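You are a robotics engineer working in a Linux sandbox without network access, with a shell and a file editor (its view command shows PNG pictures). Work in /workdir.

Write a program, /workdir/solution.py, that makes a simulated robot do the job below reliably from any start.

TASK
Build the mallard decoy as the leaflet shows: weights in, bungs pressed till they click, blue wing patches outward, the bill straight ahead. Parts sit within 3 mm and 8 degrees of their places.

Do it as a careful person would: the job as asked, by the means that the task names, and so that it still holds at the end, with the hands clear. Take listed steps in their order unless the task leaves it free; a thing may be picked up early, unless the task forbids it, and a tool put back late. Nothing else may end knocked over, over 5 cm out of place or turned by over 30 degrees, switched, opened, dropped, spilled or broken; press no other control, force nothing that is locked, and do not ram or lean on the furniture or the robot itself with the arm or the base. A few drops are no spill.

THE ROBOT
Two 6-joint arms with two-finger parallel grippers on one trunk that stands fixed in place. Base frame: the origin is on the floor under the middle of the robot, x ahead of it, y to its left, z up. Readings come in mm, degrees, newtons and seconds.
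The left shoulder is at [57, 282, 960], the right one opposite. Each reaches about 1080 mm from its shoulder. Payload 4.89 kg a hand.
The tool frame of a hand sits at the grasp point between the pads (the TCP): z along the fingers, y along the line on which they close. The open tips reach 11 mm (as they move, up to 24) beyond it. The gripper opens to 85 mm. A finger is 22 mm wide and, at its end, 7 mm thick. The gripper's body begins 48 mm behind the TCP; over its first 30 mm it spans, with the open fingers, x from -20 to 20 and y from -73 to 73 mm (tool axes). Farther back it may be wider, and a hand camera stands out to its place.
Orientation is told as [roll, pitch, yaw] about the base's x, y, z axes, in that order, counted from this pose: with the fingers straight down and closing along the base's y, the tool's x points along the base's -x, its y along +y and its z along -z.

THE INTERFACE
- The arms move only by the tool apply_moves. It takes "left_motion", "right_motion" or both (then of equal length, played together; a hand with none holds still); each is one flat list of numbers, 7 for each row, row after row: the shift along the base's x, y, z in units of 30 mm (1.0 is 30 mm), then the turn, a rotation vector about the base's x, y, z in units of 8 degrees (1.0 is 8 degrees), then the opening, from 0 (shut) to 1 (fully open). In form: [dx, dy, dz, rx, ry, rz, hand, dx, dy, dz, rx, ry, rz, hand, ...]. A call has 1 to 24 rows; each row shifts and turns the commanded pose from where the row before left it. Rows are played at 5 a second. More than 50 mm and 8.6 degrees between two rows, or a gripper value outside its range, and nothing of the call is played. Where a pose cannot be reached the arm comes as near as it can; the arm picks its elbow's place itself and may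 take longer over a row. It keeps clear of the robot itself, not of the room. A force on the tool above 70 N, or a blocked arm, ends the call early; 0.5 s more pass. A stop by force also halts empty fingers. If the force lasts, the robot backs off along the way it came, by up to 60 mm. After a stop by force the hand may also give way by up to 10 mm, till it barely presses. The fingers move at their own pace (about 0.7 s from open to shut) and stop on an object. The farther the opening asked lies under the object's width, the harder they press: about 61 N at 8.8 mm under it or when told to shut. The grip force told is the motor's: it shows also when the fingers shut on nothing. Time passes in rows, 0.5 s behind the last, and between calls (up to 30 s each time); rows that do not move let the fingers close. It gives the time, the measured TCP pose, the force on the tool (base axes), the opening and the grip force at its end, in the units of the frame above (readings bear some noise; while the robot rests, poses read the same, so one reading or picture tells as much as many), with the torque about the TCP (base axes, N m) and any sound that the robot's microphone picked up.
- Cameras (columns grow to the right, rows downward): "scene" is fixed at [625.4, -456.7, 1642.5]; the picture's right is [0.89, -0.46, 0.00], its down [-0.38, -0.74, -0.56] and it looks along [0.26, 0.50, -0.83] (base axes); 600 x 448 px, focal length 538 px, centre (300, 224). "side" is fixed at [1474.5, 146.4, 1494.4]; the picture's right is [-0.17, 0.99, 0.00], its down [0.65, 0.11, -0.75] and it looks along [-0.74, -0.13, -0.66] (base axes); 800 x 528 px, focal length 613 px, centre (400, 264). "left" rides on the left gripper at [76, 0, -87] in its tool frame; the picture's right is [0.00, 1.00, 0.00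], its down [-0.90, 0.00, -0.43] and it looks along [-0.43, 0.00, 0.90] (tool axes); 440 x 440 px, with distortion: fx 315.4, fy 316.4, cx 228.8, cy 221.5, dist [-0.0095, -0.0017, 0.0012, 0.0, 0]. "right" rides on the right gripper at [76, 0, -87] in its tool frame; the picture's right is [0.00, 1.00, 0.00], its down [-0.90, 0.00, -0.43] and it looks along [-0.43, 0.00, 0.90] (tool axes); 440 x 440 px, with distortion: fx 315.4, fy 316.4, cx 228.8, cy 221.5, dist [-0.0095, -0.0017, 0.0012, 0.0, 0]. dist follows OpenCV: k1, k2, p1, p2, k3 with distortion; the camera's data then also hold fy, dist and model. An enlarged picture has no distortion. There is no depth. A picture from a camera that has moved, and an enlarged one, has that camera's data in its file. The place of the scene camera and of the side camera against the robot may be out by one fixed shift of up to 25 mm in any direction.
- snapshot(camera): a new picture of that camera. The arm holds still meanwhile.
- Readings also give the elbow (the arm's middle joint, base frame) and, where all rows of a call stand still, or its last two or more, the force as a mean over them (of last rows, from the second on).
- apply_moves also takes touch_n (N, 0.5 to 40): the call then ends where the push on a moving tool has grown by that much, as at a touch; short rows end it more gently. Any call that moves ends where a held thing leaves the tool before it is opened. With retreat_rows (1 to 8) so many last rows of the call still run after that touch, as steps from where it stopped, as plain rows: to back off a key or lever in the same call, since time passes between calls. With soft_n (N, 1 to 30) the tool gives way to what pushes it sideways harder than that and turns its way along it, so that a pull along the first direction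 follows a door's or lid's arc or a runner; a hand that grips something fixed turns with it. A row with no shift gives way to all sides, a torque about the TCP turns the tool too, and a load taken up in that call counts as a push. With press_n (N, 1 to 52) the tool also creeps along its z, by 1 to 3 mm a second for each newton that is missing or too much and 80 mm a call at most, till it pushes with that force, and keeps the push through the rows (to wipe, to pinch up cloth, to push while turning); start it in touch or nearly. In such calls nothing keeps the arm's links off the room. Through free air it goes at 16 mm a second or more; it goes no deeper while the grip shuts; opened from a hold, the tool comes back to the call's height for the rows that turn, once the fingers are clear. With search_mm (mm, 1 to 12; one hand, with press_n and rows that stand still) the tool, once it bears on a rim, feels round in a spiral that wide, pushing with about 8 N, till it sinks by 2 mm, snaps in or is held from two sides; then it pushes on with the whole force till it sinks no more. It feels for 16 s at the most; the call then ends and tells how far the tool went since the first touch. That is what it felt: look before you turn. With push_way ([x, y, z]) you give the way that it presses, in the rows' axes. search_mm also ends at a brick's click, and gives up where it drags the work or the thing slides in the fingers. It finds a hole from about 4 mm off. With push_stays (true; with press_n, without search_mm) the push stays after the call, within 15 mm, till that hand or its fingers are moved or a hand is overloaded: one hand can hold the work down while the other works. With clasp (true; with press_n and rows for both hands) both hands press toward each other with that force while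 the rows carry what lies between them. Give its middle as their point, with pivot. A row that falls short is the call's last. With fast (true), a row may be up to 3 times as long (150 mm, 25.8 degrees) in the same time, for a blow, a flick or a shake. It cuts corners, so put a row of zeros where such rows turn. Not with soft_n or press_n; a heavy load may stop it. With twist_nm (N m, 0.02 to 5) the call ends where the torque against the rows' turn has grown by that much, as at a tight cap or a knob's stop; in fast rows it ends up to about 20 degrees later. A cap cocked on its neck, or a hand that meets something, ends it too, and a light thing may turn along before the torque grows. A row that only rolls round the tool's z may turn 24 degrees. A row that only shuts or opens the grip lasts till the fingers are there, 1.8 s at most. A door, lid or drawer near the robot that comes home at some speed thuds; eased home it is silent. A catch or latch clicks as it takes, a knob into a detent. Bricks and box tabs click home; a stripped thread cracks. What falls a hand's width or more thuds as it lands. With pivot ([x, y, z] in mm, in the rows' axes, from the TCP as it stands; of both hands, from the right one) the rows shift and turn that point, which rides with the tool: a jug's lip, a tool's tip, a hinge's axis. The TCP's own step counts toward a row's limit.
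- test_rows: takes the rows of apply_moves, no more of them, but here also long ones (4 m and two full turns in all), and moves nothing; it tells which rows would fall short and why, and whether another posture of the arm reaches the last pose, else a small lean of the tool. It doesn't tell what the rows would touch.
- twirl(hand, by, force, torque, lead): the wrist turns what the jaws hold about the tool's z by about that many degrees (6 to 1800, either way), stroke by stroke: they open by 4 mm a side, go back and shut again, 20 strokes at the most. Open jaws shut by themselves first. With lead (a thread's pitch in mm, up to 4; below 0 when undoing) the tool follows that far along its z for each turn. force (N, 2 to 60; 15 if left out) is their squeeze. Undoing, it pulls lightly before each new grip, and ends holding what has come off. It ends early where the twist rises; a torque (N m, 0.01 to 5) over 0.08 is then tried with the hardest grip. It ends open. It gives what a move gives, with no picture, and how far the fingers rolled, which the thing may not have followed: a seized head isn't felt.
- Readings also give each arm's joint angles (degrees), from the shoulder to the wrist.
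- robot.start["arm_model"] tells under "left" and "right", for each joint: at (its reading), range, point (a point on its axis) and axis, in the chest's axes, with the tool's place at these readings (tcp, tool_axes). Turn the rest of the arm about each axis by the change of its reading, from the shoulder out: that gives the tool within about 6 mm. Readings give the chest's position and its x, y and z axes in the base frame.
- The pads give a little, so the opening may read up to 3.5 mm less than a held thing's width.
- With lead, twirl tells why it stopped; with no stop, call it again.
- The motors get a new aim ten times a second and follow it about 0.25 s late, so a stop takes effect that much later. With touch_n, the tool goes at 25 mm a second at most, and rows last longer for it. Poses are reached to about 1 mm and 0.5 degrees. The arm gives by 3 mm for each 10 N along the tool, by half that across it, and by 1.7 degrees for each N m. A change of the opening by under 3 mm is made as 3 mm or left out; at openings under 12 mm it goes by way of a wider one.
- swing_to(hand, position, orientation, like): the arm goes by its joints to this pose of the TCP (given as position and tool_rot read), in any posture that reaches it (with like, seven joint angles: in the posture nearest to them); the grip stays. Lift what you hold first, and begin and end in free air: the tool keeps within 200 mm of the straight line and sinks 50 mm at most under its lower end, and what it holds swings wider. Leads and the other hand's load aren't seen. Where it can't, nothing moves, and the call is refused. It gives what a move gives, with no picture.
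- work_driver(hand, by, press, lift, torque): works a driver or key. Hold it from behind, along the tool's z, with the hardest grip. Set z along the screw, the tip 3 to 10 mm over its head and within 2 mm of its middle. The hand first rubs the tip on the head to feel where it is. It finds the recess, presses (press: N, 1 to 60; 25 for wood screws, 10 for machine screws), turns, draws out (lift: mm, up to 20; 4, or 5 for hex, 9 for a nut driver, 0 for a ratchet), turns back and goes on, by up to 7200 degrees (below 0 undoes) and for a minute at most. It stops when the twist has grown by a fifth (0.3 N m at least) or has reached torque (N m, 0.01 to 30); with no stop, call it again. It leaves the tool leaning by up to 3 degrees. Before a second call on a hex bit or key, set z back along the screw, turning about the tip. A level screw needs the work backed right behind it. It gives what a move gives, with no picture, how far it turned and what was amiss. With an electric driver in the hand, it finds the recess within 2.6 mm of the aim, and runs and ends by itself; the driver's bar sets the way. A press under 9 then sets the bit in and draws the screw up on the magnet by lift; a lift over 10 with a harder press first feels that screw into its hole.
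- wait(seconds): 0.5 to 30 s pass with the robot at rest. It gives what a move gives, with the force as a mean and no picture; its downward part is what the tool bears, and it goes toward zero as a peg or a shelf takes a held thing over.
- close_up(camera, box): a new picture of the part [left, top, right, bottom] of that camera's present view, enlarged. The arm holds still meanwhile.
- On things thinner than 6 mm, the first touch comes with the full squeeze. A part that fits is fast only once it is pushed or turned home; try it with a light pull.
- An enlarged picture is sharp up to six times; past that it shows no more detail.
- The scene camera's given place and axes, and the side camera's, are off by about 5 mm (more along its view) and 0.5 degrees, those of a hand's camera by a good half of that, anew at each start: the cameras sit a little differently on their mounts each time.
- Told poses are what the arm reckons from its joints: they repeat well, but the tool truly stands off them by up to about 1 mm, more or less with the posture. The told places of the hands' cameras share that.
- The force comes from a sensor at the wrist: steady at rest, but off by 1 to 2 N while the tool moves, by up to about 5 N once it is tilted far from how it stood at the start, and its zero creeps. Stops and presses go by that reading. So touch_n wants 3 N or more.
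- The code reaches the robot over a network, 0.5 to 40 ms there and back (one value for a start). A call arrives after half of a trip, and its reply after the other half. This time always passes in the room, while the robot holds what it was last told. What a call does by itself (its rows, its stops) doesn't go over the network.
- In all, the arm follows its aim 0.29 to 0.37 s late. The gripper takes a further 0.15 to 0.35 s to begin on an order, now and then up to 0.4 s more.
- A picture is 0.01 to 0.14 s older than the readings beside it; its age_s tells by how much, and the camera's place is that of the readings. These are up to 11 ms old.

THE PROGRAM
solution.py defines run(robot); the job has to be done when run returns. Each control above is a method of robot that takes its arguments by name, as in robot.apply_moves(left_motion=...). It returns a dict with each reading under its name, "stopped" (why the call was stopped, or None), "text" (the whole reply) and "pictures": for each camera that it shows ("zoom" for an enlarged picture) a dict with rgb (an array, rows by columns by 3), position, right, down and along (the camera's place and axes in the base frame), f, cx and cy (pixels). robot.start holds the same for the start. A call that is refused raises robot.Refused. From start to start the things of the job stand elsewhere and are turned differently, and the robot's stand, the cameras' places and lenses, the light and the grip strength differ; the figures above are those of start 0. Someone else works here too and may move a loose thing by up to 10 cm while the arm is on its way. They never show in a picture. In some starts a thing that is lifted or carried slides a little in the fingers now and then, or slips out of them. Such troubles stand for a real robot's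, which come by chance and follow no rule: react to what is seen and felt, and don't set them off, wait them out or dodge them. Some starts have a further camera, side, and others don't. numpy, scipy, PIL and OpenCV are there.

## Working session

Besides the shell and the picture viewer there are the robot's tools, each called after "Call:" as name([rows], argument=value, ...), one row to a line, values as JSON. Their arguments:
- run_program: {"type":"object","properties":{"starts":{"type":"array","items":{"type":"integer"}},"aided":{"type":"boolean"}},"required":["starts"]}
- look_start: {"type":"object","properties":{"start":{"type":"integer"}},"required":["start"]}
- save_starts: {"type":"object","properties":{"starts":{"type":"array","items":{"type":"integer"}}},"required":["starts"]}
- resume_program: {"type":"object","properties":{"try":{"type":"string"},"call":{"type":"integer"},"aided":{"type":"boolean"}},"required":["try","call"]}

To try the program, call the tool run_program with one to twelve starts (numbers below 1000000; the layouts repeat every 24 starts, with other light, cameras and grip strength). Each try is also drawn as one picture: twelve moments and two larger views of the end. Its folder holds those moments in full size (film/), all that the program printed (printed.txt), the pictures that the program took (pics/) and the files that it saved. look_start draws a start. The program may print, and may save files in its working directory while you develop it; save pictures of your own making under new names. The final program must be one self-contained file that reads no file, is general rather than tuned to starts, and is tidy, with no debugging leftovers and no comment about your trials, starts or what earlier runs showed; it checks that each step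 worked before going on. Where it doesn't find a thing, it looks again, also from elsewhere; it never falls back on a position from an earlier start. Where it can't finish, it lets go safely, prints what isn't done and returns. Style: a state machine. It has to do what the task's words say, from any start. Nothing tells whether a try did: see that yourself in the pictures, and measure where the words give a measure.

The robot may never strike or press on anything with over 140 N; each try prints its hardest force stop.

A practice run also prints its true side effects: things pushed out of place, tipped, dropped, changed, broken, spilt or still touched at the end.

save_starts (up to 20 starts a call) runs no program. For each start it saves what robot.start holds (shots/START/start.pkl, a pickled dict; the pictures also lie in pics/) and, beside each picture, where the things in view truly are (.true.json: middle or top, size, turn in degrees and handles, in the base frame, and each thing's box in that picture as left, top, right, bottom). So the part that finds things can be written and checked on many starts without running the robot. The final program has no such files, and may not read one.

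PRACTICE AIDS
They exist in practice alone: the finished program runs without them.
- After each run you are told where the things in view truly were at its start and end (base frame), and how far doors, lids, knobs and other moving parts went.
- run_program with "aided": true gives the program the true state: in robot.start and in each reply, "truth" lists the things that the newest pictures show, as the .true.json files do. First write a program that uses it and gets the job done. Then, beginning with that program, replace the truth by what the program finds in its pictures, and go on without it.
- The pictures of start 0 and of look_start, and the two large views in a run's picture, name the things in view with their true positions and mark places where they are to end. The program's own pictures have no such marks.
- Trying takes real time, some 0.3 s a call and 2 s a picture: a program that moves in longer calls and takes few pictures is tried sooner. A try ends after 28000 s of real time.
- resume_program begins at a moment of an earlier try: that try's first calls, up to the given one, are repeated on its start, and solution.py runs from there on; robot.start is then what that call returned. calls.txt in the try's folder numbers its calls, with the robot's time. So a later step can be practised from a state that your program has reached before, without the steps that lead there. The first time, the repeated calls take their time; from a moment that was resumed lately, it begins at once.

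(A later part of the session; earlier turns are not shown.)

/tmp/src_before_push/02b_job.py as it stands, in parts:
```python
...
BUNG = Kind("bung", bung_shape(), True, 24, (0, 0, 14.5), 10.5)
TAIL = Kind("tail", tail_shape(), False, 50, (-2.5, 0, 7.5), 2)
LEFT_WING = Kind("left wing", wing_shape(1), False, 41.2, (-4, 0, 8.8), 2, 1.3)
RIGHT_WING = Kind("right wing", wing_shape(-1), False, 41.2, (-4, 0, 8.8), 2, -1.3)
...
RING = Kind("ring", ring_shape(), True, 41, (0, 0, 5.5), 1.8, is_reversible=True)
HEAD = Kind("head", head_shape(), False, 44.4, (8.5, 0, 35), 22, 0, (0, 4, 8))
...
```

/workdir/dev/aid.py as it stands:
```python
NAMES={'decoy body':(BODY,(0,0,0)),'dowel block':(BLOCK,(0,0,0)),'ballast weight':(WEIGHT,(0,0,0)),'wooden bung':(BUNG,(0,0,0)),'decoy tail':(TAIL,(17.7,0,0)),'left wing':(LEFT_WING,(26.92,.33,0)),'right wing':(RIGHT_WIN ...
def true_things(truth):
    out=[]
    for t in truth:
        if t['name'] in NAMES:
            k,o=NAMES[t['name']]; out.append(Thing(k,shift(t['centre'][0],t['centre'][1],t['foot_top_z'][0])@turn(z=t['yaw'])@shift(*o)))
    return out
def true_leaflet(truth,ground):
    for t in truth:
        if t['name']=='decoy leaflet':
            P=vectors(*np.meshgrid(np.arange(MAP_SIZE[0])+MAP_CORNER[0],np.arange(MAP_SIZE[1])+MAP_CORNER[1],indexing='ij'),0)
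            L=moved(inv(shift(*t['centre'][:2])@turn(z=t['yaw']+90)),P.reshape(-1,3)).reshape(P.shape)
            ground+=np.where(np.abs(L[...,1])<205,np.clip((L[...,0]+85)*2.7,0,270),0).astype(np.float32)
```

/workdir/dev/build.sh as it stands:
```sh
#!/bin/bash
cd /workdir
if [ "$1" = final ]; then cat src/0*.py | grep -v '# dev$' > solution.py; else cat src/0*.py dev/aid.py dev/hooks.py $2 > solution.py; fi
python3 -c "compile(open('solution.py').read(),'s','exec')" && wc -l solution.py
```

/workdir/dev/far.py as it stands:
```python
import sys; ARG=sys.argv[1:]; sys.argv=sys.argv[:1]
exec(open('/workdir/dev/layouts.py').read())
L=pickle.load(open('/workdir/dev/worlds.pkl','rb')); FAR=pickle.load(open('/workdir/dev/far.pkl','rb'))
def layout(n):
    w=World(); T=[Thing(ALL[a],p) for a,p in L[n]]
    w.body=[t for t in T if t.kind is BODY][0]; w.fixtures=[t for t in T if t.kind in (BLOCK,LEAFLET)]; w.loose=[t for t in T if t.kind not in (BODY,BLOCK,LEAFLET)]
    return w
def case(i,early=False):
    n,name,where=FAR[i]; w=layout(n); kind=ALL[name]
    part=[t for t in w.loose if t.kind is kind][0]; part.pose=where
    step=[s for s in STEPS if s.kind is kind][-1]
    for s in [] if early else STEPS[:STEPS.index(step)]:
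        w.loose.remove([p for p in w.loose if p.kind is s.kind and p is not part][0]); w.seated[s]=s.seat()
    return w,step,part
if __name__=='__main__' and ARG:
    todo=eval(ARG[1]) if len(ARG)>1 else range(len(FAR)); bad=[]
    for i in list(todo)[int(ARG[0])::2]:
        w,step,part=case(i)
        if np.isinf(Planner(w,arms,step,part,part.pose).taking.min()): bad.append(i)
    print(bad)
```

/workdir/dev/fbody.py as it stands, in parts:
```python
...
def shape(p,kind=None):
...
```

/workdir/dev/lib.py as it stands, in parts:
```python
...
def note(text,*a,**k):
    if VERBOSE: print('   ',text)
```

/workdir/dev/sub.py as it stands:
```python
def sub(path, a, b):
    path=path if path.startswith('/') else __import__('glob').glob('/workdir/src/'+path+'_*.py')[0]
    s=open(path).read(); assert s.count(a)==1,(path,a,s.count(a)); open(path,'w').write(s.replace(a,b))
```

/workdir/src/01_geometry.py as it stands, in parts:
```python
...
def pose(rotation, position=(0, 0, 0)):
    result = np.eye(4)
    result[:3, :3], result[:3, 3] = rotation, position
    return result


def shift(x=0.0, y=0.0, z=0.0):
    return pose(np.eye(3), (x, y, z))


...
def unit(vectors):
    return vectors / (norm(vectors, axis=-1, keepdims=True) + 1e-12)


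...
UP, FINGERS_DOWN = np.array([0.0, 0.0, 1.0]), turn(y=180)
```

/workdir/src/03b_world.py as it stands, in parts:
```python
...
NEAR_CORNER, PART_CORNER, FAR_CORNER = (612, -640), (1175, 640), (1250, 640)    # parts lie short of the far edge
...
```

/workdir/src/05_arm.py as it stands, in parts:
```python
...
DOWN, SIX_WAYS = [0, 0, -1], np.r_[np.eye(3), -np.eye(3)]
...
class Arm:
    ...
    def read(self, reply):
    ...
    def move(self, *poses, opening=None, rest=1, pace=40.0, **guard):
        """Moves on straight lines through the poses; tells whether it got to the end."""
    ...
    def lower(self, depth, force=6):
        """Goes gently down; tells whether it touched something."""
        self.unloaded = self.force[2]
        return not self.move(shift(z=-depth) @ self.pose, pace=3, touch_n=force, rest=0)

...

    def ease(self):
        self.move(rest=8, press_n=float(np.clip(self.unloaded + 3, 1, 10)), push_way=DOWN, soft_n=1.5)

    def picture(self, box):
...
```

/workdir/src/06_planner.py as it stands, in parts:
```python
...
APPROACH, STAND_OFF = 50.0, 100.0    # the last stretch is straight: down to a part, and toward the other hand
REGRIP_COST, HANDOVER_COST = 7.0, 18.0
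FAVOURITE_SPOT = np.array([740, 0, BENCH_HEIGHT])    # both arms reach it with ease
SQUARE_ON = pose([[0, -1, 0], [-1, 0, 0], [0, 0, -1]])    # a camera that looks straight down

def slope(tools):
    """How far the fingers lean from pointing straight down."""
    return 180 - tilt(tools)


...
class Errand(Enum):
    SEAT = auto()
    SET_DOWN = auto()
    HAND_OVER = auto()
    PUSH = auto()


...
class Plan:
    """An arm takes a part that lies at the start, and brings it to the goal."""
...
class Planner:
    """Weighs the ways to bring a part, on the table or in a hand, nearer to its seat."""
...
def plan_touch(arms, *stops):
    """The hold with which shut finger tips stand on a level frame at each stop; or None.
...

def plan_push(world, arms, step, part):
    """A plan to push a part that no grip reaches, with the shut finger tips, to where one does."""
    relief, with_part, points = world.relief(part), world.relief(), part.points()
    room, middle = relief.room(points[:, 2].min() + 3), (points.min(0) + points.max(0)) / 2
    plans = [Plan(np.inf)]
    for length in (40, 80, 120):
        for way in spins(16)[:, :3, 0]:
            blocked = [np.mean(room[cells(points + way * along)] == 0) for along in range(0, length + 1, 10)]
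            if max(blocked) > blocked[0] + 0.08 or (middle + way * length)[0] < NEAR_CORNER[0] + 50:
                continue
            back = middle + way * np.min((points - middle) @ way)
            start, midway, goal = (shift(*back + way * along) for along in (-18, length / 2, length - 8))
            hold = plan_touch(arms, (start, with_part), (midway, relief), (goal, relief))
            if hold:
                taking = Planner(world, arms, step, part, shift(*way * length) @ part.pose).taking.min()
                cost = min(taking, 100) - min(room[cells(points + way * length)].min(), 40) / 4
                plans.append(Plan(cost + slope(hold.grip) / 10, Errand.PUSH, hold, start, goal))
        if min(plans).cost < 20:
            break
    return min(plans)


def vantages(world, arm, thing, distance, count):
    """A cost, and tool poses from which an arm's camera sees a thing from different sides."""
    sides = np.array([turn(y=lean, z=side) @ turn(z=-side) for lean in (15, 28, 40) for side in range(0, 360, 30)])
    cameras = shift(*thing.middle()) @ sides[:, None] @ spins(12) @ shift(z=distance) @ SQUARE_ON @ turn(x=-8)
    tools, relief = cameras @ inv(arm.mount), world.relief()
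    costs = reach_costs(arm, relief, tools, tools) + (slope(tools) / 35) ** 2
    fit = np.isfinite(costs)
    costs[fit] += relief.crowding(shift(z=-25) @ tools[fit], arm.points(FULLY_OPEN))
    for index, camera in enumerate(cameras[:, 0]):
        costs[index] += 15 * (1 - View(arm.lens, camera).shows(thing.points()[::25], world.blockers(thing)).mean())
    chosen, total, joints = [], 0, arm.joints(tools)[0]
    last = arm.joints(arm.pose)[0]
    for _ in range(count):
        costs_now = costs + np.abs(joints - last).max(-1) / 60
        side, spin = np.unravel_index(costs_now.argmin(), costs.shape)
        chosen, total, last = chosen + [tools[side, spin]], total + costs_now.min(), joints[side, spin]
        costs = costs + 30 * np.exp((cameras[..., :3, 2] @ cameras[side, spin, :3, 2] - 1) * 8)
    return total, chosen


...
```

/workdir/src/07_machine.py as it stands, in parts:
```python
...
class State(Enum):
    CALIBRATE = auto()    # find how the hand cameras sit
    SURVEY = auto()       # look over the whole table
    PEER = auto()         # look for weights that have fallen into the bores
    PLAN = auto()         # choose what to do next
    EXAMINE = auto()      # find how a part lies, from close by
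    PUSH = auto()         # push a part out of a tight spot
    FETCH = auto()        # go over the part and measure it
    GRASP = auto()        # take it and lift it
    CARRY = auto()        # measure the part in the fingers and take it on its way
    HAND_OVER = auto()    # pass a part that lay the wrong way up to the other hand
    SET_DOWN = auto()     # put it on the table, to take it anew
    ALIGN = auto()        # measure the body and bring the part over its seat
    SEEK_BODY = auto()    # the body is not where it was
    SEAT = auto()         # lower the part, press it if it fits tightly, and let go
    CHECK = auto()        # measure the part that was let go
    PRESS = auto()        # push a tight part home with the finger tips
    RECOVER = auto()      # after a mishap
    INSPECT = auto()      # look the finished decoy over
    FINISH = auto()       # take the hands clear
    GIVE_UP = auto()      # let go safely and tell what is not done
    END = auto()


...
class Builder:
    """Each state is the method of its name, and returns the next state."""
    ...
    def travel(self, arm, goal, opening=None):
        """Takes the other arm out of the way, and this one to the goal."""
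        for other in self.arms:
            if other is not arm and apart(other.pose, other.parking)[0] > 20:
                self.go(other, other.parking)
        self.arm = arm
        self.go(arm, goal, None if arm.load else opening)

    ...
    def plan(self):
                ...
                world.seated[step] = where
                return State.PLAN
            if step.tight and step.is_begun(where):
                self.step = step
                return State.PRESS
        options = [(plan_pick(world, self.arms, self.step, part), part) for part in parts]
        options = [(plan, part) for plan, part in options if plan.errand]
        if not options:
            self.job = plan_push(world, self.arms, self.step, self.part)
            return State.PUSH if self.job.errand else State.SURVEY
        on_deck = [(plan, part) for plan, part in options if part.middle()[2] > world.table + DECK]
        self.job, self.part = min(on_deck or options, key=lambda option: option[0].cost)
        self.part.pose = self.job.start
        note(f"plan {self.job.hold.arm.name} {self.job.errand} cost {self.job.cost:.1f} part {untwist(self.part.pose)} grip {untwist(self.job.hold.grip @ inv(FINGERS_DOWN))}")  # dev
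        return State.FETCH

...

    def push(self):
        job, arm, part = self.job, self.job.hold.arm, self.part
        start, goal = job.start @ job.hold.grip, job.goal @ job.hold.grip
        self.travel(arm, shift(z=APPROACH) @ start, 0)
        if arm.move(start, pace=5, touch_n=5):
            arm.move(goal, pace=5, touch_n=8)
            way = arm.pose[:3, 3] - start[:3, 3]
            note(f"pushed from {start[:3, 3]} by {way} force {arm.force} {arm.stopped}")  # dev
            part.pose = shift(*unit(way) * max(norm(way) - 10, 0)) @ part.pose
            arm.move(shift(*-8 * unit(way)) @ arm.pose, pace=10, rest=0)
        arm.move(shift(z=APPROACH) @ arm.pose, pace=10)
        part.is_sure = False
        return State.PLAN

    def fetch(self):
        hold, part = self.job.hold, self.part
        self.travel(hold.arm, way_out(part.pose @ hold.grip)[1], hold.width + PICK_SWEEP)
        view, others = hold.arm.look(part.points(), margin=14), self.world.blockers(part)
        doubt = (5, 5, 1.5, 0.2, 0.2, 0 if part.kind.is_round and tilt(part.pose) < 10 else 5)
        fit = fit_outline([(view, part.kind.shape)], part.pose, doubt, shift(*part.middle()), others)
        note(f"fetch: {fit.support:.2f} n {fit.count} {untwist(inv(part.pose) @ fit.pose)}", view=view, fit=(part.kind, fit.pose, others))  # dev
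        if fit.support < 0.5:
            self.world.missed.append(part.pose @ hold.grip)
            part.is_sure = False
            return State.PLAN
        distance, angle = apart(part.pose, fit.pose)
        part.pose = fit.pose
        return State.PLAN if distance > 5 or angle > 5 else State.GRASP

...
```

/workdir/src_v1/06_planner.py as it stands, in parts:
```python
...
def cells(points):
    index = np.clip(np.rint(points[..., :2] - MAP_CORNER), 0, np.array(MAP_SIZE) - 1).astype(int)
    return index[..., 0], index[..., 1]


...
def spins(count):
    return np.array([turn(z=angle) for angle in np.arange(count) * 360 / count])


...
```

View /tmp/m.png

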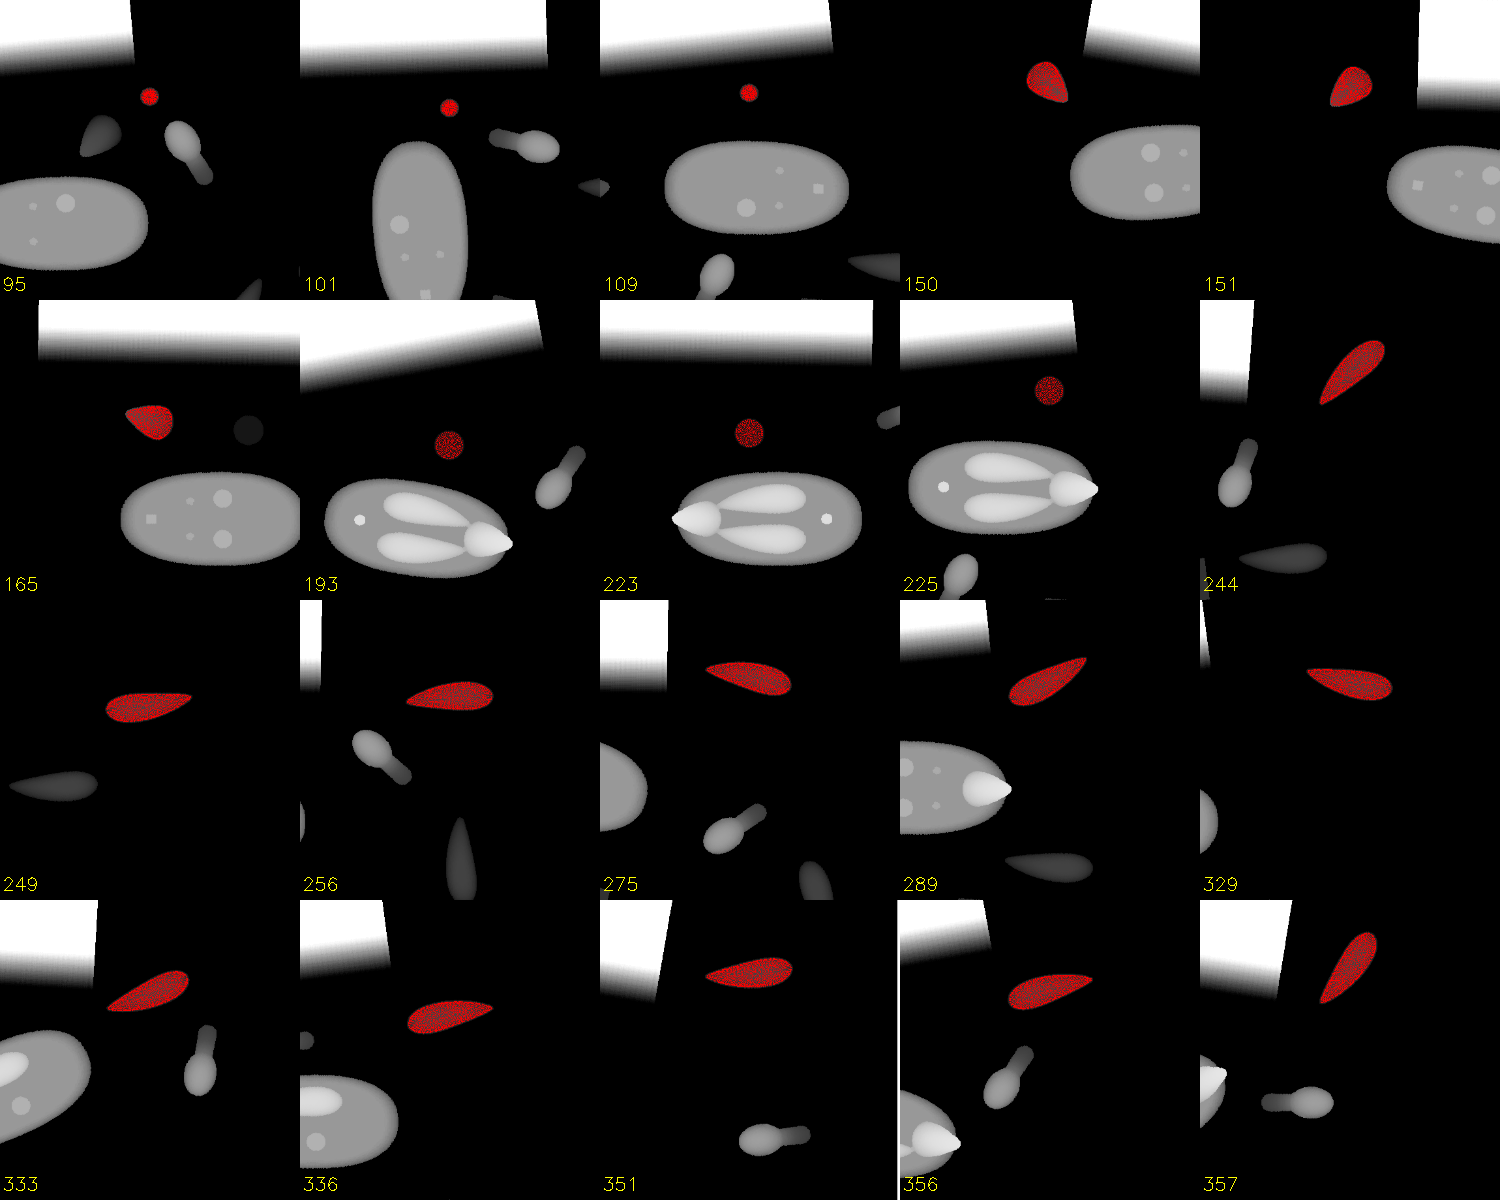

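```bash
cd /workdir; cat > /tmp/e5.py <<'E'
exec(open('/workdir/dev/sub.py').read())
s=open('/workdir/src/06_planner.py').read()
a=s.index('def plan_push('); b=s.index('def vantages(')
new='''def push_contacts(part, way):
    """Where the finger tips may begin to move a part: behind it, or on top where it will not tip over."""
    points, rising = part.points(), (part.kind.shape.normals @ part.pose[2, :3]) > 0.85
    middle, foot = (points.min(0) + points.max(0)) / 2, points[points[:, 2] < points[:, 2].min() + 2].mean(0)
    tops = points[rising] - foot
    on_top = foot + tops[norm((tops + 0.4 * tops[:, 2:] * way)[:, :2], axis=1).argmin()]
    return middle + way * (np.min((points - middle) @ way) - PUSH_RUN_UP), on_top + 5 * UP


def plan_push(world, arms, step, part):
    """A plan to move a part that no grip reaches, with the shut finger tips, to where one does."""
    relief, with_part, points = world.relief(part), world.relief(), part.points()
    room, plans = relief.room(points[:, 2].min() + 3), [Plan(np.inf)]
    for length in (40, 80, 120, 160):
        for way in spins(16)[:, :3, 0]:
            blocked = [np.mean(room[cells(points + way * along)] == 0) for along in range(0, length + 1, 10)]
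            if max(blocked) > blocked[0] + 0.08 or (part.middle() + way * length)[0] < NEAR_CORNER[0] + 50:
                continue
            for contact in push_contacts(part, way):
                frames = [shift(*contact + way * along - 5 * UP * (along > 0)) for along in range(0, length + 1, 20)]
                hold = plan_touch(arms, (frames[0], with_part), *product(frames[1:], [relief]))
                if hold:
                    taking = Planner(world, arms, step, part, shift(*way * length) @ part.pose).taking.min()
                    plans.append(Plan(taking + slope(hold.grip) / 10, Errand.PUSH, hold, frames[0], frames[-1]))
                    break
        if min(plans).cost < 15:
            break
    return min(plans)


'''
new=new.replace("middle + way * (np.min((points - middle) @ way) - PUSH_RUN_UP)","middle + way * (np.min((points - middle) @ way) - 16)")
open('/workdir/src/06_planner.py','w').write(s[:a]+new+s[b:])
E
python3 /tmp/e5.py; dev/build.sh dev; cat > /tmp/f3.py <<'E'
import sys; A=sys.argv[1:]; sys.argv=sys.argv[:1]
exec(open('/workdir/dev/far.py').read())
BAD=[95, 101, 109, 150, 151, 165, 193, 223, 225, 244, 249, 256, 275, 289, 329, 333, 336, 351, 356, 357]
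for i in (eval(A[1]) if len(A)>1 else BAD)[int(A[0])::2]:
    w,step,part=case(i); t0=time.time(); pl=plan_push(w,arms,step,part)
    print(i,part.kind.name,part.middle().round(),round(pl.cost,1),pl.hold and (pl.hold.arm.name,(pl.start[:3,3]-part.middle()).round(),(pl.goal[:3,3]-pl.start[:3,3]).round(),slope(pl.hold.grip).round()),round(time.time()-t0),flush=True)
E
(for k in 0 1; do OMP_NUM_THREADS=1 python3 /tmp/f3.py $k > /tmp/far$k.txt 2>&1 & done; wait); sort -n /tmp/far?.txt | sed 's/array//g; s/np.float64//'
```

```text
2376 solution.py
95 bung [1061.  -50.  750.] inf None 4
101 bung [1044.   17.  750.] inf None 3
109 bung [1067.   16.  750.] inf None 2
150 tail [1080.  198.  756.] 8.7 ('left', ([21.,  9., 12.]), ([-74.,  31.,  -5.]), (40.0)) 21
151 tail [1073.   73.  756.] inf None 10
165 tail [1025.  107.  756.] 13.3 ('left', ([ 31., -36.,   0.]), ([-57.,  57.,  -5.]), (40.0)) 28
193 ring [987.  30. 744.] 7.2 ('right', ([-0.,  4., 10.]), ([ 15., -37.,  -5.]), (35.0)) 3
223 ring [1005.   40.  744.] 6.6 ('left', ([-3., -3., 10.]), ([15., 37., -5.]), (30.0)) 4
225 ring [1070.  -71.  744.] inf None 3
244 left wing [1100. -383.  753.] 12.2 ('right', ([14., -6., 17.]), ([-40.,   0.,  -5.]), (40.0)) 15
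249 left wing [1046. -394.  753.] 10.1 ('right', ([36.,  0.,  0.]), ([-40.,   0.,  -5.]), (30.0)) 14
256 left wing [1063. -330.  753.] 6.0 ('right', ([36.,  0.,  0.]), ([-80.,   0.,  -5.]), (35.0)) 33
275 left wing [1094. -234.  753.] 7.8 ('right', ([ 7., -6., 16.]), ([-80.,   0.,  -5.]), (40.0)) 28
289 left wing [1084. -204.  753.] 12.6 ('right', ([ 7.,  9., 17.]), ([-74., -31.,  -5.]), (40.0)) 50
329 right wing [1081. -359.  753.] 7.6 ('right', ([37., -1.,  0.]), ([-80.,   0.,  -5.]), (40.0)) 37
333 right wing [1063. -307.  753.] 13.1 ('right', ([36., 14.,  0.]), ([-37., -15.,  -5.]), (35.0)) 21
336 right wing [1035. -236.  753.] 10.8 ('right', ([36., 16.,  0.]), ([-37., -15.,  -5.]), (30.0)) 16
351 right wing [1094. -417.  753.] 11.7 ('right', ([12., -6., 16.]), ([-80.,   0.,  -5.]), (35.0)) 47
356 right wing [1075. -203.  753.] 11.8 ('right', ([ 6.,  9., 16.]), ([-74., -31.,  -5.]), (35.0)) 48
357 right wing [1102. -212.  753.] 9.7 ('right', ([ 9.,  7., 16.]), ([ -46., -111.,   -5.]), (45.0)) 26
```

```bash
cd /workdir; cat > /tmp/e6.py <<'E'
exec(open('/workdir/dev/sub.py').read())
s=open('/workdir/src/06_planner.py').read()
a=s.index('def push_contacts('); b=s.index('def vantages(')
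new='''def contacts(part, way):
    """Where finger tips begin to move a part: behind it, or on top where it will not tip over."""
    points, level = part.points(), part.kind.shape.normals @ part.pose[2, :3] > 0.85
    middle, foot = (points.min(0) + points.max(0)) / 2, points[points[:, 2] < points[:, 2].min() + 2].mean(0)
    tops = points[level] - foot
    return {Errand.PUSH: middle + way * (np.min((points - middle) @ way) - 16),
            Errand.DRAG: foot + tops[norm((tops + 0.4 * tops[:, 2:] * way)[:, :2], axis=1).argmin()]}


def plan_shove(world, arms, step, part):
    """A plan to move a part that no grip reaches, with the shut finger tips, to where one does."""
    relief, with_part, points = world.relief(part), world.relief(), part.points()
    room, plans = relief.room(points[:, 2].min() + 3), [Plan(np.inf)]
    for length in (40, 80, 120, 160):
        for way in spins(16)[:, :3, 0]:
            blocked = [np.mean(room[cells(points + way * along)] == 0) for along in range(0, length + 1, 10)]
            if max(blocked) > blocked[0] + 0.08 or (part.middle() + way * length)[0] < NEAR_CORNER[0] + 50:
                continue
            for errand, contact in contacts(part, way).items():
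                frames = [shift(*contact + way * along) for along in range(0, length + 1, 20)]
                hold = plan_touch(arms, (shift(z=5) @ frames[0], with_part), *product(frames, [relief]))
                if hold:
                    moved_to = shift(*way * (length - SHOVE_LOSS)) @ part.pose
                    cost = Planner(world, arms, step, part, moved_to).taking.min() + slope(hold.grip) / 10
                    plans.append(Plan(cost, errand, hold, frames[0], frames[-1]))
                    break
        if min(plans).cost < 15:
            break
    return min(plans)


'''
open('/workdir/src/06_planner.py','w').write(s[:a]+new+s[b:])
sub('06','    PUSH = auto()\n','    PUSH = auto()    # along the table, from behind\n    DRAG = auto()    # along the table, from above\n')
sub('06','REGRIP_COST, HANDOVER_COST = 7.0, 18.0\n','REGRIP_COST, HANDOVER_COST = 7.0, 18.0\nSHOVE_LOSS = 8    # a shoved part moves about so much less than the fingers\n')
sub('07','    PUSH = auto()         # push a part out of a tight spot','    SHOVE = auto()        # push or drag a part to where it can be gripped')
sub('07','''            self.job = plan_push(world, self.arms, self.step, self.part)
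            return State.PUSH if''','''            self.job = plan_shove(world, self.arms, self.step, self.part)
            return State.SHOVE if''')
s=open('/workdir/src/07_machine.py').read()
a=s.index('    def push(self)'); b=s.index('    def fetch(self)')
new='''    def shove(self):
        job, arm, part = self.job, self.job.hold.arm, self.part
        start, way = job.start @ job.hold.grip, job.goal @ inv(job.start)
        self.travel(arm, shift(z=APPROACH) @ start, 0)
        if arm.move(shift(z=7) @ start, pace=10, touch_n=6):
            if arm.lower(14 if job.errand is Errand.DRAG else 7, force=4):
                arm.move(rest=3, **arm.bearing(6))
                arm.move(way @ arm.pose, pace=3, **arm.bearing(6))
            else:
                arm.move(way @ arm.pose, pace=5, touch_n=8)
            gone = (arm.pose - start)[:2, 3]
            note(f"{job.errand} from {start[:3, 3]} to {arm.pose[:3, 3]} force {arm.force} {arm.stopped}")  # dev
            part.pose = shift(*gone - SHOVE_LOSS * unit(gone)) @ part.pose
        arm.move(shift(z=APPROACH) @ arm.pose, pace=10)
        part.is_sure = False
        return State.PLAN

'''
open('/workdir/src/07_machine.py','w').write(s[:a]+new+s[b:])
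sub('05','''    def ease(self):
        self.move(rest=8, press_n=float(np.clip(self.unloaded + 3, 1, 10)), push_way=DOWN, soft_n=1.5)
''','''    def bearing(self, force):
        """What makes a move bear down lightly, with this force, on what was last touched."""
        return {"press_n": float(np.clip(self.unloaded + force, 1, force + 7)), "push_way": DOWN}

    def ease(self):
        self.move(rest=8, soft_n=1.5, **self.bearing(3))
''')
E
python3 /tmp/e6.py; cat > dev/x5.py <<'E'
# forces one shove before the pick of some parts
PUSHED = set()
_plan_pick = plan_pick
def plan_pick(world, arms, step, part):
    if step.kind in (BUNG, TAIL, LEFT_WING, RIGHT_WING, RING, HEAD) and step.kind.name not in PUSHED:
        return Plan(np.inf)
    return _plan_pick(world, arms, step, part)
_contacts = contacts
def contacts(part, way):
    c = _contacts(part, way); c.pop(Errand.PUSH); return c
_shove = Builder.shove
def shove(b):
    PUSHED.add(b.step.kind.name); return _shove(b)
Builder.shove = shove
E
dev/build.sh dev dev/x5.py; sed -i 's/plan_push/plan_shove/; s/round(pl.cost,1),/round(pl.cost,1),pl.errand,/' /tmp/f3.py; (for k in 0 1; do OMP_NUM_THREADS=1 python3 /tmp/f3.py $k > /tmp/far$k.txt 2>&1 & done; wait); sort -n /tmp/far?.txt | sed 's/array//g; s/np.float64//'
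```

```text
2400 solution.py
95 bung [1061.  -50.  750.] inf None None 4
101 bung [1044.   17.  750.] inf None None 4
109 bung [1067.   16.  750.] inf None None 3
150 tail [1080.  198.  756.] 9.4 Errand.DRAG ('left', ([21.,  9.,  8.]), ([-74.,  31.,   0.]), (40.0)) 26
151 tail [1073.   73.  756.] inf None None 10
165 tail [1025.  107.  756.] 14.0 Errand.PUSH ('left', ([ 31., -36.,   0.]), ([-57.,  57.,   0.]), (40.0)) 28
193 ring [987.  30. 744.] 8.7 Errand.DRAG ('right', ([-0.,  4.,  4.]), ([ 15., -37.,   0.]), (40.0)) 5
223 ring [1005.   40.  744.] 9.9 Errand.DRAG ('left', ([ 1., -4.,  4.]), ([ 0., 40.,  0.]), (35.0)) 3
225 ring [1070.  -71.  744.] inf None None 4
244 left wing [1100. -383.  753.] 7.4 Errand.DRAG ('right', ([14., -6., 12.]), ([-80.,   0.,   0.]), (40.0)) 30
249 left wing [1046. -394.  753.] 11.0 Errand.PUSH ('right', ([36.,  0.,  0.]), ([-40.,   0.,   0.]), (30.0)) 17
256 left wing [1063. -330.  753.] 6.9 Errand.PUSH ('right', ([36.,  0.,  0.]), ([-80.,   0.,   0.]), (35.0)) 38
275 left wing [1094. -234.  753.] 8.7 Errand.DRAG ('right', ([ 7., -6., 11.]), ([-80.,   0.,   0.]), (40.0)) 30
289 left wing [1084. -204.  753.] 14.7 Errand.DRAG ('right', ([ 7.,  9., 12.]), ([-74., -31.,   0.]), (40.0)) 45
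329 right wing [1081. -359.  753.] 8.8 Errand.PUSH ('right', ([37., -1.,  0.]), ([-80.,   0.,   0.]), (40.0)) 44
333 right wing [1063. -307.  753.] 14.6 Errand.PUSH ('right', ([36., 14.,  0.]), ([-37., -15.,   0.]), (35.0)) 21
336 right wing [1035. -236.  753.] 11.9 Errand.PUSH ('right', ([36., 16.,  0.]), ([-37., -15.,   0.]), (30.0)) 17
351 right wing [1094. -417.  753.] 12.9 Errand.DRAG ('right', ([12., -6., 11.]), ([-80.,   0.,   0.]), (35.0)) 47
356 right wing [1075. -203.  753.] 13.5 Errand.DRAG ('right', ([ 6.,  9., 11.]), ([-74., -31.,   0.]), (35.0)) 49
357 right wing [1102. -212.  753.] 10.3 Errand.DRAG ('right', ([ 9.,  7., 11.]), ([ -46., -111.,    0.]), (45.0)) 29
```

Call:
run_program(starts=[21,19,5], aided=true)

```text
start 21: the program ran to its end; ended at 919 s after 395 calls; force stops 0; side effects: none; picture: runs/026_start21/film.png
truly, at the start (base frame, mm): decoy body middle [883.0, 112.0, 775.0], turned 115.0 degrees; ballast weight middle [647.0, -10.0, 755.0], turned -27.0 degrees; left wing middle [751.0, -224.0, 754.0], turned -59.0 degrees; ballast weight middle [708.0, 340.0, 755.0], turned 35.0 degrees; right wing middle [1100.0, -224.0, 754.0], turned -111.0 degrees; decoy tail middle [961.0, 317.0, 756.0], turned -180.0 degrees; neck dowel middle [706.0, -96.0, 771.0], turned -99.0 degrees; neck ring middle [703.0, 85.0, 744.0], turned 82.0 degrees; decoy head middle [899.0, -132.0, 772.0], turned 89.0 degrees; wooden bung middle [647.0, 98.0, 749.0], turned 159.0 degrees; wooden bung middle [717.0, 269.0, 749.0], turned -50.0 degrees; dowel block middle [706.0, -96.0, 750.0], turned -99.0 degrees
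truly, at the end (base frame, mm): decoy body middle [883.0, 111.0, 775.0], turned 115.0 degrees; ballast weight middle [904.0, 139.0, 775.0], turned 126.0 degrees; left wing middle [859.0, 88.0, 814.0], turned 115.0 degrees; ballast weight middle [848.0, 112.0, 775.0], turned -170.0 degrees; right wing middle [916.0, 115.0, 814.0], turned 115.0 degrees; decoy tail middle [930.0, 10.0, 816.0], turned 115.0 degrees; neck dowel middle [846.0, 191.0, 804.0], turned 55.0 degrees; neck ring middle [846.0, 190.0, 805.0], turned -21.0 degrees; decoy head middle [833.0, 217.0, 842.0], turned 115.0 degrees; wooden bung middle [904.0, 139.0, 802.0], turned -54.0 degrees; wooden bung middle [848.0, 112.0, 802.0], turned -119.0 degrees
The decoy is built.
 CALIBRATE SURVEY |weight: ok ok SHOVE EXAMINE |bung: ok PRESS CHECK ok SHOVE EXAMINE |tail: ok SHOVE EXAMINE |left: pick SET_DOWN ok SHOVE EXAMINE |right: pick SET_DOWN ok |dowel: ok SHOVE EXAMINE |ring: ok SHOVE EXAMINE |head: pick SET_DOWN CARRY SET_DOWN ok INSPECT FINISH

start 19: the program ran to its end; ended at 1433 s after 634 calls; force stops 0; side effects: none; picture: runs/026_start19/film.png
truly, at the start (base frame, mm): decoy body middle [874.0, 10.0, 775.0], turned -90.0 degrees; ballast weight middle [716.0, 254.0, 755.0], turned -122.0 degrees; left wing middle [694.0, -233.0, 754.0], turned 15.0 degrees; ballast weight middle [646.0, -59.0, 755.0], turned -59.0 degrees; right wing middle [781.0, -352.0, 754.0], turned 14.0 degrees; decoy tail middle [907.0, 253.0, 756.0], turned -125.0 degrees; neck dowel middle [705.0, -129.0, 771.0], turned -98.0 degrees; neck ring middle [1010.0, -44.0, 744.0], turned -137.0 degrees; decoy head middle [1040.0, -206.0, 772.0], turned 110.0 degrees; wooden bung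 middle [723.0, 75.0, 749.0], turned 19.0 degrees; wooden bung middle [670.0, 5.0, 749.0], turned -99.0 degrees
truly, at the end (base frame, mm): decoy body middle [876.0, 9.0, 775.0], turned -89.0 degrees; ballast weight middle [846.0, -7.0, 775.0], turned -132.0 degrees; left wing middle [907.0, 21.0, 814.0], turned -89.0 degrees; ballast weight middle [908.0, -6.0, 775.0], turned -97.0 degrees; right wing middle [846.0, 20.0, 814.0], turned -89.0 degrees; decoy tail middle [874.0, 121.0, 816.0], turned -88.0 degrees; neck dowel middle [879.0, -78.0, 804.0], turned -166.0 degrees; neck ring middle [880.0, -78.0, 805.0], turned 175.0 degrees; decoy head middle [880.0, -108.0, 842.0], turned -89.0 degrees; wooden bung middle [908.0, -6.0, 802.0], turned 50.0 degrees; wooden bung middle [846.0, -7.0, 802.0], turned 26.0 degrees
The decoy is built.
 CALIBRATE SURVEY |weight: ok ok SHOVE EXAMINE |bung: pick <slip> <thud> RECOVER SURVEY EXAMINE ok pick HAND_OVER CARRY SET_DOWN pick <slip> <thud> RECOVER SURVEY EXAMINE pick HAND_OVER CARRY SET_DOWN ok SHOVE EXAMINE |tail: ok SHOVE EXAMINE |left: ok SHOVE EXAMINE |right: pick <slip> <thud> RECOVER SURVEY EXAMINE pick HAND_OVER CARRY SET_DOWN ok |dowel: ok SHOVE EXAMINE |ring: FETCH GRASP EXAMINE EXAMINE ok SHOVE EXAMINE |head: pick SET_DOWN <slip> <thud> RECOVER SURVEY EXAMINE pick HAND_OVER CARRY ALIGN CARRY put INSPECT FINISH

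start 5: the program ran to its end; ended at 889 s after 384 calls; force stops 0; side effects: none; picture: runs/026_start5/film.png
truly, at the start (base frame, mm): decoy body middle [854.0, 1.0, 775.0], turned -94.0 degrees; ballast weight middle [776.0, 363.0, 755.0], turned -20.0 degrees; left wing middle [724.0, -391.0, 754.0], turned 14.0 degrees; ballast weight middle [967.0, 152.0, 755.0], turned 119.0 degrees; right wing middle [872.0, -260.0, 754.0], turned 85.0 degrees; decoy tail middle [874.0, 205.0, 756.0], turned -162.0 degrees; neck dowel middle [702.0, -149.0, 771.0], turned -91.0 degrees; neck ring middle [728.0, 182.0, 744.0], turned -139.0 degrees; decoy head middle [682.0, -236.0, 772.0], turned -157.0 degrees; wooden bung middle [876.0, 283.0, 749.0], turned -153.0 degrees; wooden bung middle [965.0, 202.0, 749.0], turned 54.0 degrees; dowel block middle [702.0, -149.0, 750.0], turned -91.0 degrees
truly, at the end (base frame, mm): decoy body middle [854.0, 1.0, 775.0], turned -94.0 degrees; ballast weight middle [883.0, -17.0, 775.0], turned -87.0 degrees; left wing middle [886.0, 10.0, 814.0], turned -94.0 degrees; ballast weight middle [821.0, -13.0, 775.0], turned 159.0 degrees; right wing middle [824.0, 14.0, 814.0], turned -94.0 degrees; decoy tail middle [862.0, 113.0, 816.0], turned -95.0 degrees; neck dowel middle [848.0, -87.0, 804.0], turned -121.0 degrees; neck ring middle [848.0, -87.0, 805.0], turned -71.0 degrees; decoy head middle [846.0, -117.0, 842.0], turned -95.0 degrees; wooden bung middle [884.0, -17.0, 802.0], turned -168.0 degrees; wooden bung middle [822.0, -13.0, 802.0], turned -46.0 degrees
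The decoy is built.
 CALIBRATE SURVEY |weight: ok ok SHOVE EXAMINE |bung: ok PRESS CHECK ok SHOVE EXAMINE |tail: ok SHOVE EXAMINE |left: FETCH GRASP <slip> RECOVER SURVEY EXAMINE ok SHOVE EXAMINE |right: ok |dowel: ok SHOVE EXAMINE |ring: ok SHOVE EXAMINE |head: pick ALIGN SEAT <stopped in row 4 (right hand): it sank and bears again, or is held from > CHECK INSPECT FINISH
```

```bash
cd /workdir; for r in 21 19 5; do echo == $r; grep -a -A12 "Errand.DRAG from" runs/026_start$r/log.txt | grep -a "DRAG from\|examined" | cut -c1-170; done; grep -a -A22 "== FETCH ring" runs/026_start19/log.txt | cut -c1-200 | head -50
```

```text
== 21
    Errand.DRAG from [640.24  94.54 783.69] to [677.  109.3 782.8] force [-2.4 -1.3  5.7] None
    examined: q 0.92 moved 2 0.80 n 1120 at [676.63 110.27 749.97] tilt 0 of 45
    Errand.DRAG from [948.83 325.95 790.11] to [934.8 290.7 791.4] force [0.9 2.5 4.6] None
    examined: q 0.93 moved 9 0.87 n 541 at [947.21 281.11 755.83] tilt 1 of 27
    Errand.DRAG from [ 740.95 -230.63  789.11] to [ 781.9 -230.   789. ] force [-2.5  0.   8.3] None
    examined: q 0.87 moved 7 0.69 n 615 at [ 789.59 -223.6   753.08] tilt 0 of 21
    Errand.DRAG from [1100.1  -234.72  787.66] to [1020.6 -235.6  785.6] force [ 2.9 -1.2  5.8] None
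    examined: q 0.83 moved 11 0.72 n 635 at [1018.56 -223.78  752.75] tilt 0 of 23
    Errand.DRAG from [699.14  85.34 773.74] to [738.8  85.9 772.9] force [-3.6 -0.2  6.2] None
    examined: q 0.58 moved 8 0.82 n 1293 at [742.62  85.58 744.95] tilt 0 of 28
    Errand.DRAG from [ 898.98 -139.14  823.84] to [ 899.4 -178.3  822.8] force [1.  2.3 6.6] None
    examined: q 0.81 moved 7 0.63 n 690 at [ 898.71 -170.87  771.62] tilt 1 of 37
== 19
    Errand.DRAG from [669.71  -2.02 784.32] to [670.5  37.5 783.3] force [-0.6 -3.1  5.4] None
    examined: q 0.95 moved 8 0.96 n 1123 at [669.68  44.44 750.61] tilt 0 of 45
    Errand.DRAG from [888.99 234.22 787.87] to [925.  249.3 788.8] force [-2.8 -1.1  5.5] None
    examined: q 0.95 moved 9 0.74 n 553 at [942.68 267.36 756.72] tilt 1 of 29
    Errand.DRAG from [ 688.87 -234.58  791.46] to [ 728.4 -234.6  789.6] force [-2.7  0.   5.9] None
    examined: q 0.78 moved 7 0.80 n 594 at [ 731.21 -233.32  753.79] tilt 0 of 17
    Errand.DRAG from [ 778.6  -349.1   791.71] to [ 818.4 -349.7  789.4] force [-3.3 -0.7  7.9] None
    examined: q 0.72 moved 7 0.80 n 600 at [ 820.98 -352.19  753.98] tilt 0 of 17
    Errand.DRAG from [1005.82  -43.71  774.8 ] to [1021.5  -78.3  771. ] force [-1.2  1.7  6.5] None
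    examined: q 0.66 moved 5 0.95 n 1296 at [1025.11  -77.12  744.63] tilt 0 of 29
    Errand.DRAG from [1038.19 -214.4   825.19] to [1052.9 -248.5  825.9] force [-0.1  1.6  8.1] None
    examined: q 0.71 moved 7 0.88 n 714 at [1055.16 -239.3   772.23] tilt 0 of 39
== 5
    Errand.DRAG from [869.36 281.57 782.94] to [905.3 297.  782. ] force [-1.3 -1.6  4.4] None
    examined: q 0.84 moved 9 0.86 n 1123 at [910.88 299.45 748.97] tilt 0 of 45
    Errand.DRAG from [848.38 200.12 785.91] to [888.7 199.7 787.2] force [-2.2 -0.4  4.5] None
    examined: q 0.94 moved 8 0.92 n 512 at [914.14 206.08 755.01] tilt 1 of 29
    Errand.DRAG from [ 719.8  -392.93  790.03] to [ 759.  -392.7  789.5] force [-2.4 -1.6  7.1] None
    examined: q 0.84 moved 10 0.71 n 595 at [ 764.06 -389.91  753.97] tilt 1 of 25
    Errand.DRAG from [ 861.48 -253.82  788.53] to [ 901.9 -253.9  789.7] force [-3.9 -0.9  6.2] None
    examined: q 0.82 moved 9 0.84 n 589 at [ 912.45 -258.41  754.28] tilt 1 of 17
    Errand.DRAG from [724.   184.32 773.09] to [764.5 183.7 772.2] force [-2.1 -1.1  6.2] None
    examined: q 0.71 moved 8 0.83 n 1112 at [768.28 182.9  744.19] tilt 180 of 29
    Errand.DRAG from [ 687.97 -234.37  823.24] to [ 723.6 -219.   823.9] force [-2.4 -3.   5. ] None
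    examined: q 0.70 moved 12 0.84 n 714 at [ 717.73 -220.18  772.76] tilt 0 of 36
== FETCH ring   [call 487 t 1092.2 cpu 184]
    #179 fetch: 0.99 n 380 [-0.58  0.06  0.43  0.12  0.2  -0.  ]
== GRASP ring   [call 489 t 1106.0 cpu 185]
    at grasp: off [ 0.37  0.49  0.42  0.23 -0.15 -0.34] force [ 0.6 -0.4  1.3] None
    shut: 0.0 of 39.6 force [ 1.1 -0.4  1. ] [ 0.15  0.52  0.21  0.33 -0.15 -0.34]
== PLAN ring   [call 493 t 1114.2 cpu 185]
== EXAMINE ring   [call 493 t 1114.2 cpu 185]
    look around [np.float64(48.4), np.float64(11.0)]
    #180 examine wide
    #181 examine close
    #182 examine wide
    #183 examine close
    #184 examine wide
    #185 examine close
    examined: q 0.67 moved 27 0.26 n 1025 at [1030.93  -68.86  760.1 ] tilt 96 of 4
    TRUTH ring d2 t0/180
== PLAN ring   [call 503 t 1128.5 cpu 188]
== EXAMINE ring   [call 503 t 1128.5 cpu 188]
    look around [np.float64(46.3), np.float64(19.3)]
    #186 examine wide
    #187 examine close
    #188 examine wide
    #189 examine close
--
== FETCH ring   [call 514 t 1150.3 cpu 199]
    #192 fetch: 0.98 n 383 [-0.63 -0.06  0.25  0.16  0.23 -0.  ]
== GRASP ring   [call 516 t 1164.4 cpu 199]
    at grasp: off [-0.09 -0.48  0.06 -0.03  0.12  0.32] force [ 1.5 -1.   2.1] None
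    shut: 40.8 of 40.7 force [ 1.5 -1.   2.7] [-0.23 -0.48 -0.08 -0.03  0.02  0.32]
== CARRY ring   [call 519 t 1171.5 cpu 199]
    load 0.5: 0.97 n 311 [ 0.01 -0.43 -0.04  0.02  0.14  0.05]
    #193 load
    carry Errand.SEAT cost 3.8
== ALIGN ring   [call 521 t 1176.0 cpu 200]
    load 0.5: 0.84 n 250 [ 0.14 -0.13  0.03 -0.17 -0.02  0.38]
    load 3: 0.84 n 248 [ 0.27 -0.1  -0.17 -0.23  0.02  0.36]
    load 6: 0.84 n 248 [ 0.29 -0.11 -0.2  -0.1   0.03  0.48]
    #194 load
    #195 body 4: 0.89 n 176 [-0.07  0.33  0.34 -0.   -0.    0.1 ] z 740.2
    align off 28.66 0.39
    load 0.5: 0.95 n 284 [-0.06  0.02  0.09 -0.05  0.05  0.01]
    #196 load
    #197 body 1: 0.74 n 196 [ 0.21  0.4   0.11 -0.   -0.   -0.03] z 740.3
    align off 0.81 0.33
== SEAT ring   [call 524 t 1178.1 cpu 200]
    over: [-0.63  1.04 31.4   0.37 -0.22 59.72]
    seat: stopped in row 4 (right hand): the force on the tool changed by as much as was asked; the commanded pose now lies on the row's line, as far along as the tool got height 26.48 want 0.0 F [ 0.
```

```bash
cd /workdir && ls && ls src dev && wc -l src/* && cat dev/build.sh && cat dev/lint.py && ls runs | tail -5
```

```text
dev
pics
runs
shots
solution.py
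src
src_v1
start0
dev:
aid.py
base.py
body.res
body2.res
brief.sh
build.sh
common3.py
data.py
e1.py
e2.py
e3.py
e4.py
exam.py
far.pkl
far.py
fbody.py
fbody2.py
ffing.py
fhead.py
fing.res
fitlib.py
fround.py
ftail.py
ftail2.py
fwing.py
head.res
hooks.py
layouts.py
lib.py
lint.py
m9.res
mkfar.py
mont.py
resume.sh
seats.py
show.py
sub.py
t10.py
t6.py
t8.py
tail.res
tail2.res
truth.py
vz.py
wing.res
worlds.pkl
x1.py
x2.py
x3.py
x4.py
x5.py
x6.py

src:
01_geometry.py
02_shapes.py
02b_job.py
03_vision.py
03b_world.py
04_finder.py
05_arm.py
06_planner.py
07_machine.py
    93 src/01_geometry.py
   317 src/02_shapes.py
    94 src/02b_job.py
   147 src/03_vision.py
   102 src/03b_world.py
   369 src/04_finder.py
   199 src/05_arm.py
   456 src/06_planner.py
   507 src/07_machine.py
  2284 total
#!/bin/bash
cd /workdir
if [ "$1" = final ]; then cat src/0*.py | grep -v '# dev$' > solution.py; else cat src/0*.py dev/aid.py dev/hooks.py $2 > solution.py; fi
python3 -c "compile(open('solution.py').read(),'s','exec')" && wc -l solution.py
import ast,re,collections
s=open('/workdir/solution.py').read(); t=ast.parse(s)
words=collections.Counter(re.findall(r'[A-Za-z_]\w*',s))
defs=set()
for n in ast.walk(t):
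    if isinstance(n,(ast.FunctionDef,ast.ClassDef)): defs.add(n.name)
    elif isinstance(n,ast.Name) and isinstance(n.ctx,ast.Store): defs.add(n.id)
    elif isinstance(n,ast.Attribute) and isinstance(n.ctx,ast.Store): defs.add(n.attr)
    elif isinstance(n,ast.alias): defs.add(n.asname or n.name)
print('once:',[d for d in defs if words[d]<2])
for f in ast.walk(t):
    if isinstance(f,ast.FunctionDef):
        loads={n.id for n in ast.walk(f) if isinstance(n,ast.Name) and isinstance(n.ctx,ast.Load)}
        st={n.id for n in ast.walk(f) if isinstance(n,ast.Name) and isinstance(n.ctx,ast.Store)}|{a.arg for a in f.args.args}
        u=st-loads-{'_','self'}
        if u: print('unused in',f.name,u)
for i,l in enumerate(s.split('\n'),1):
    if len(l)>120: print(i,len(l),l)
print([l for l in s.split('\n') if re.search(r'\b(note|compare|traceback|dev)\b',l)])
023_start99
025_start7
026_start19
026_start21
026_start5
```

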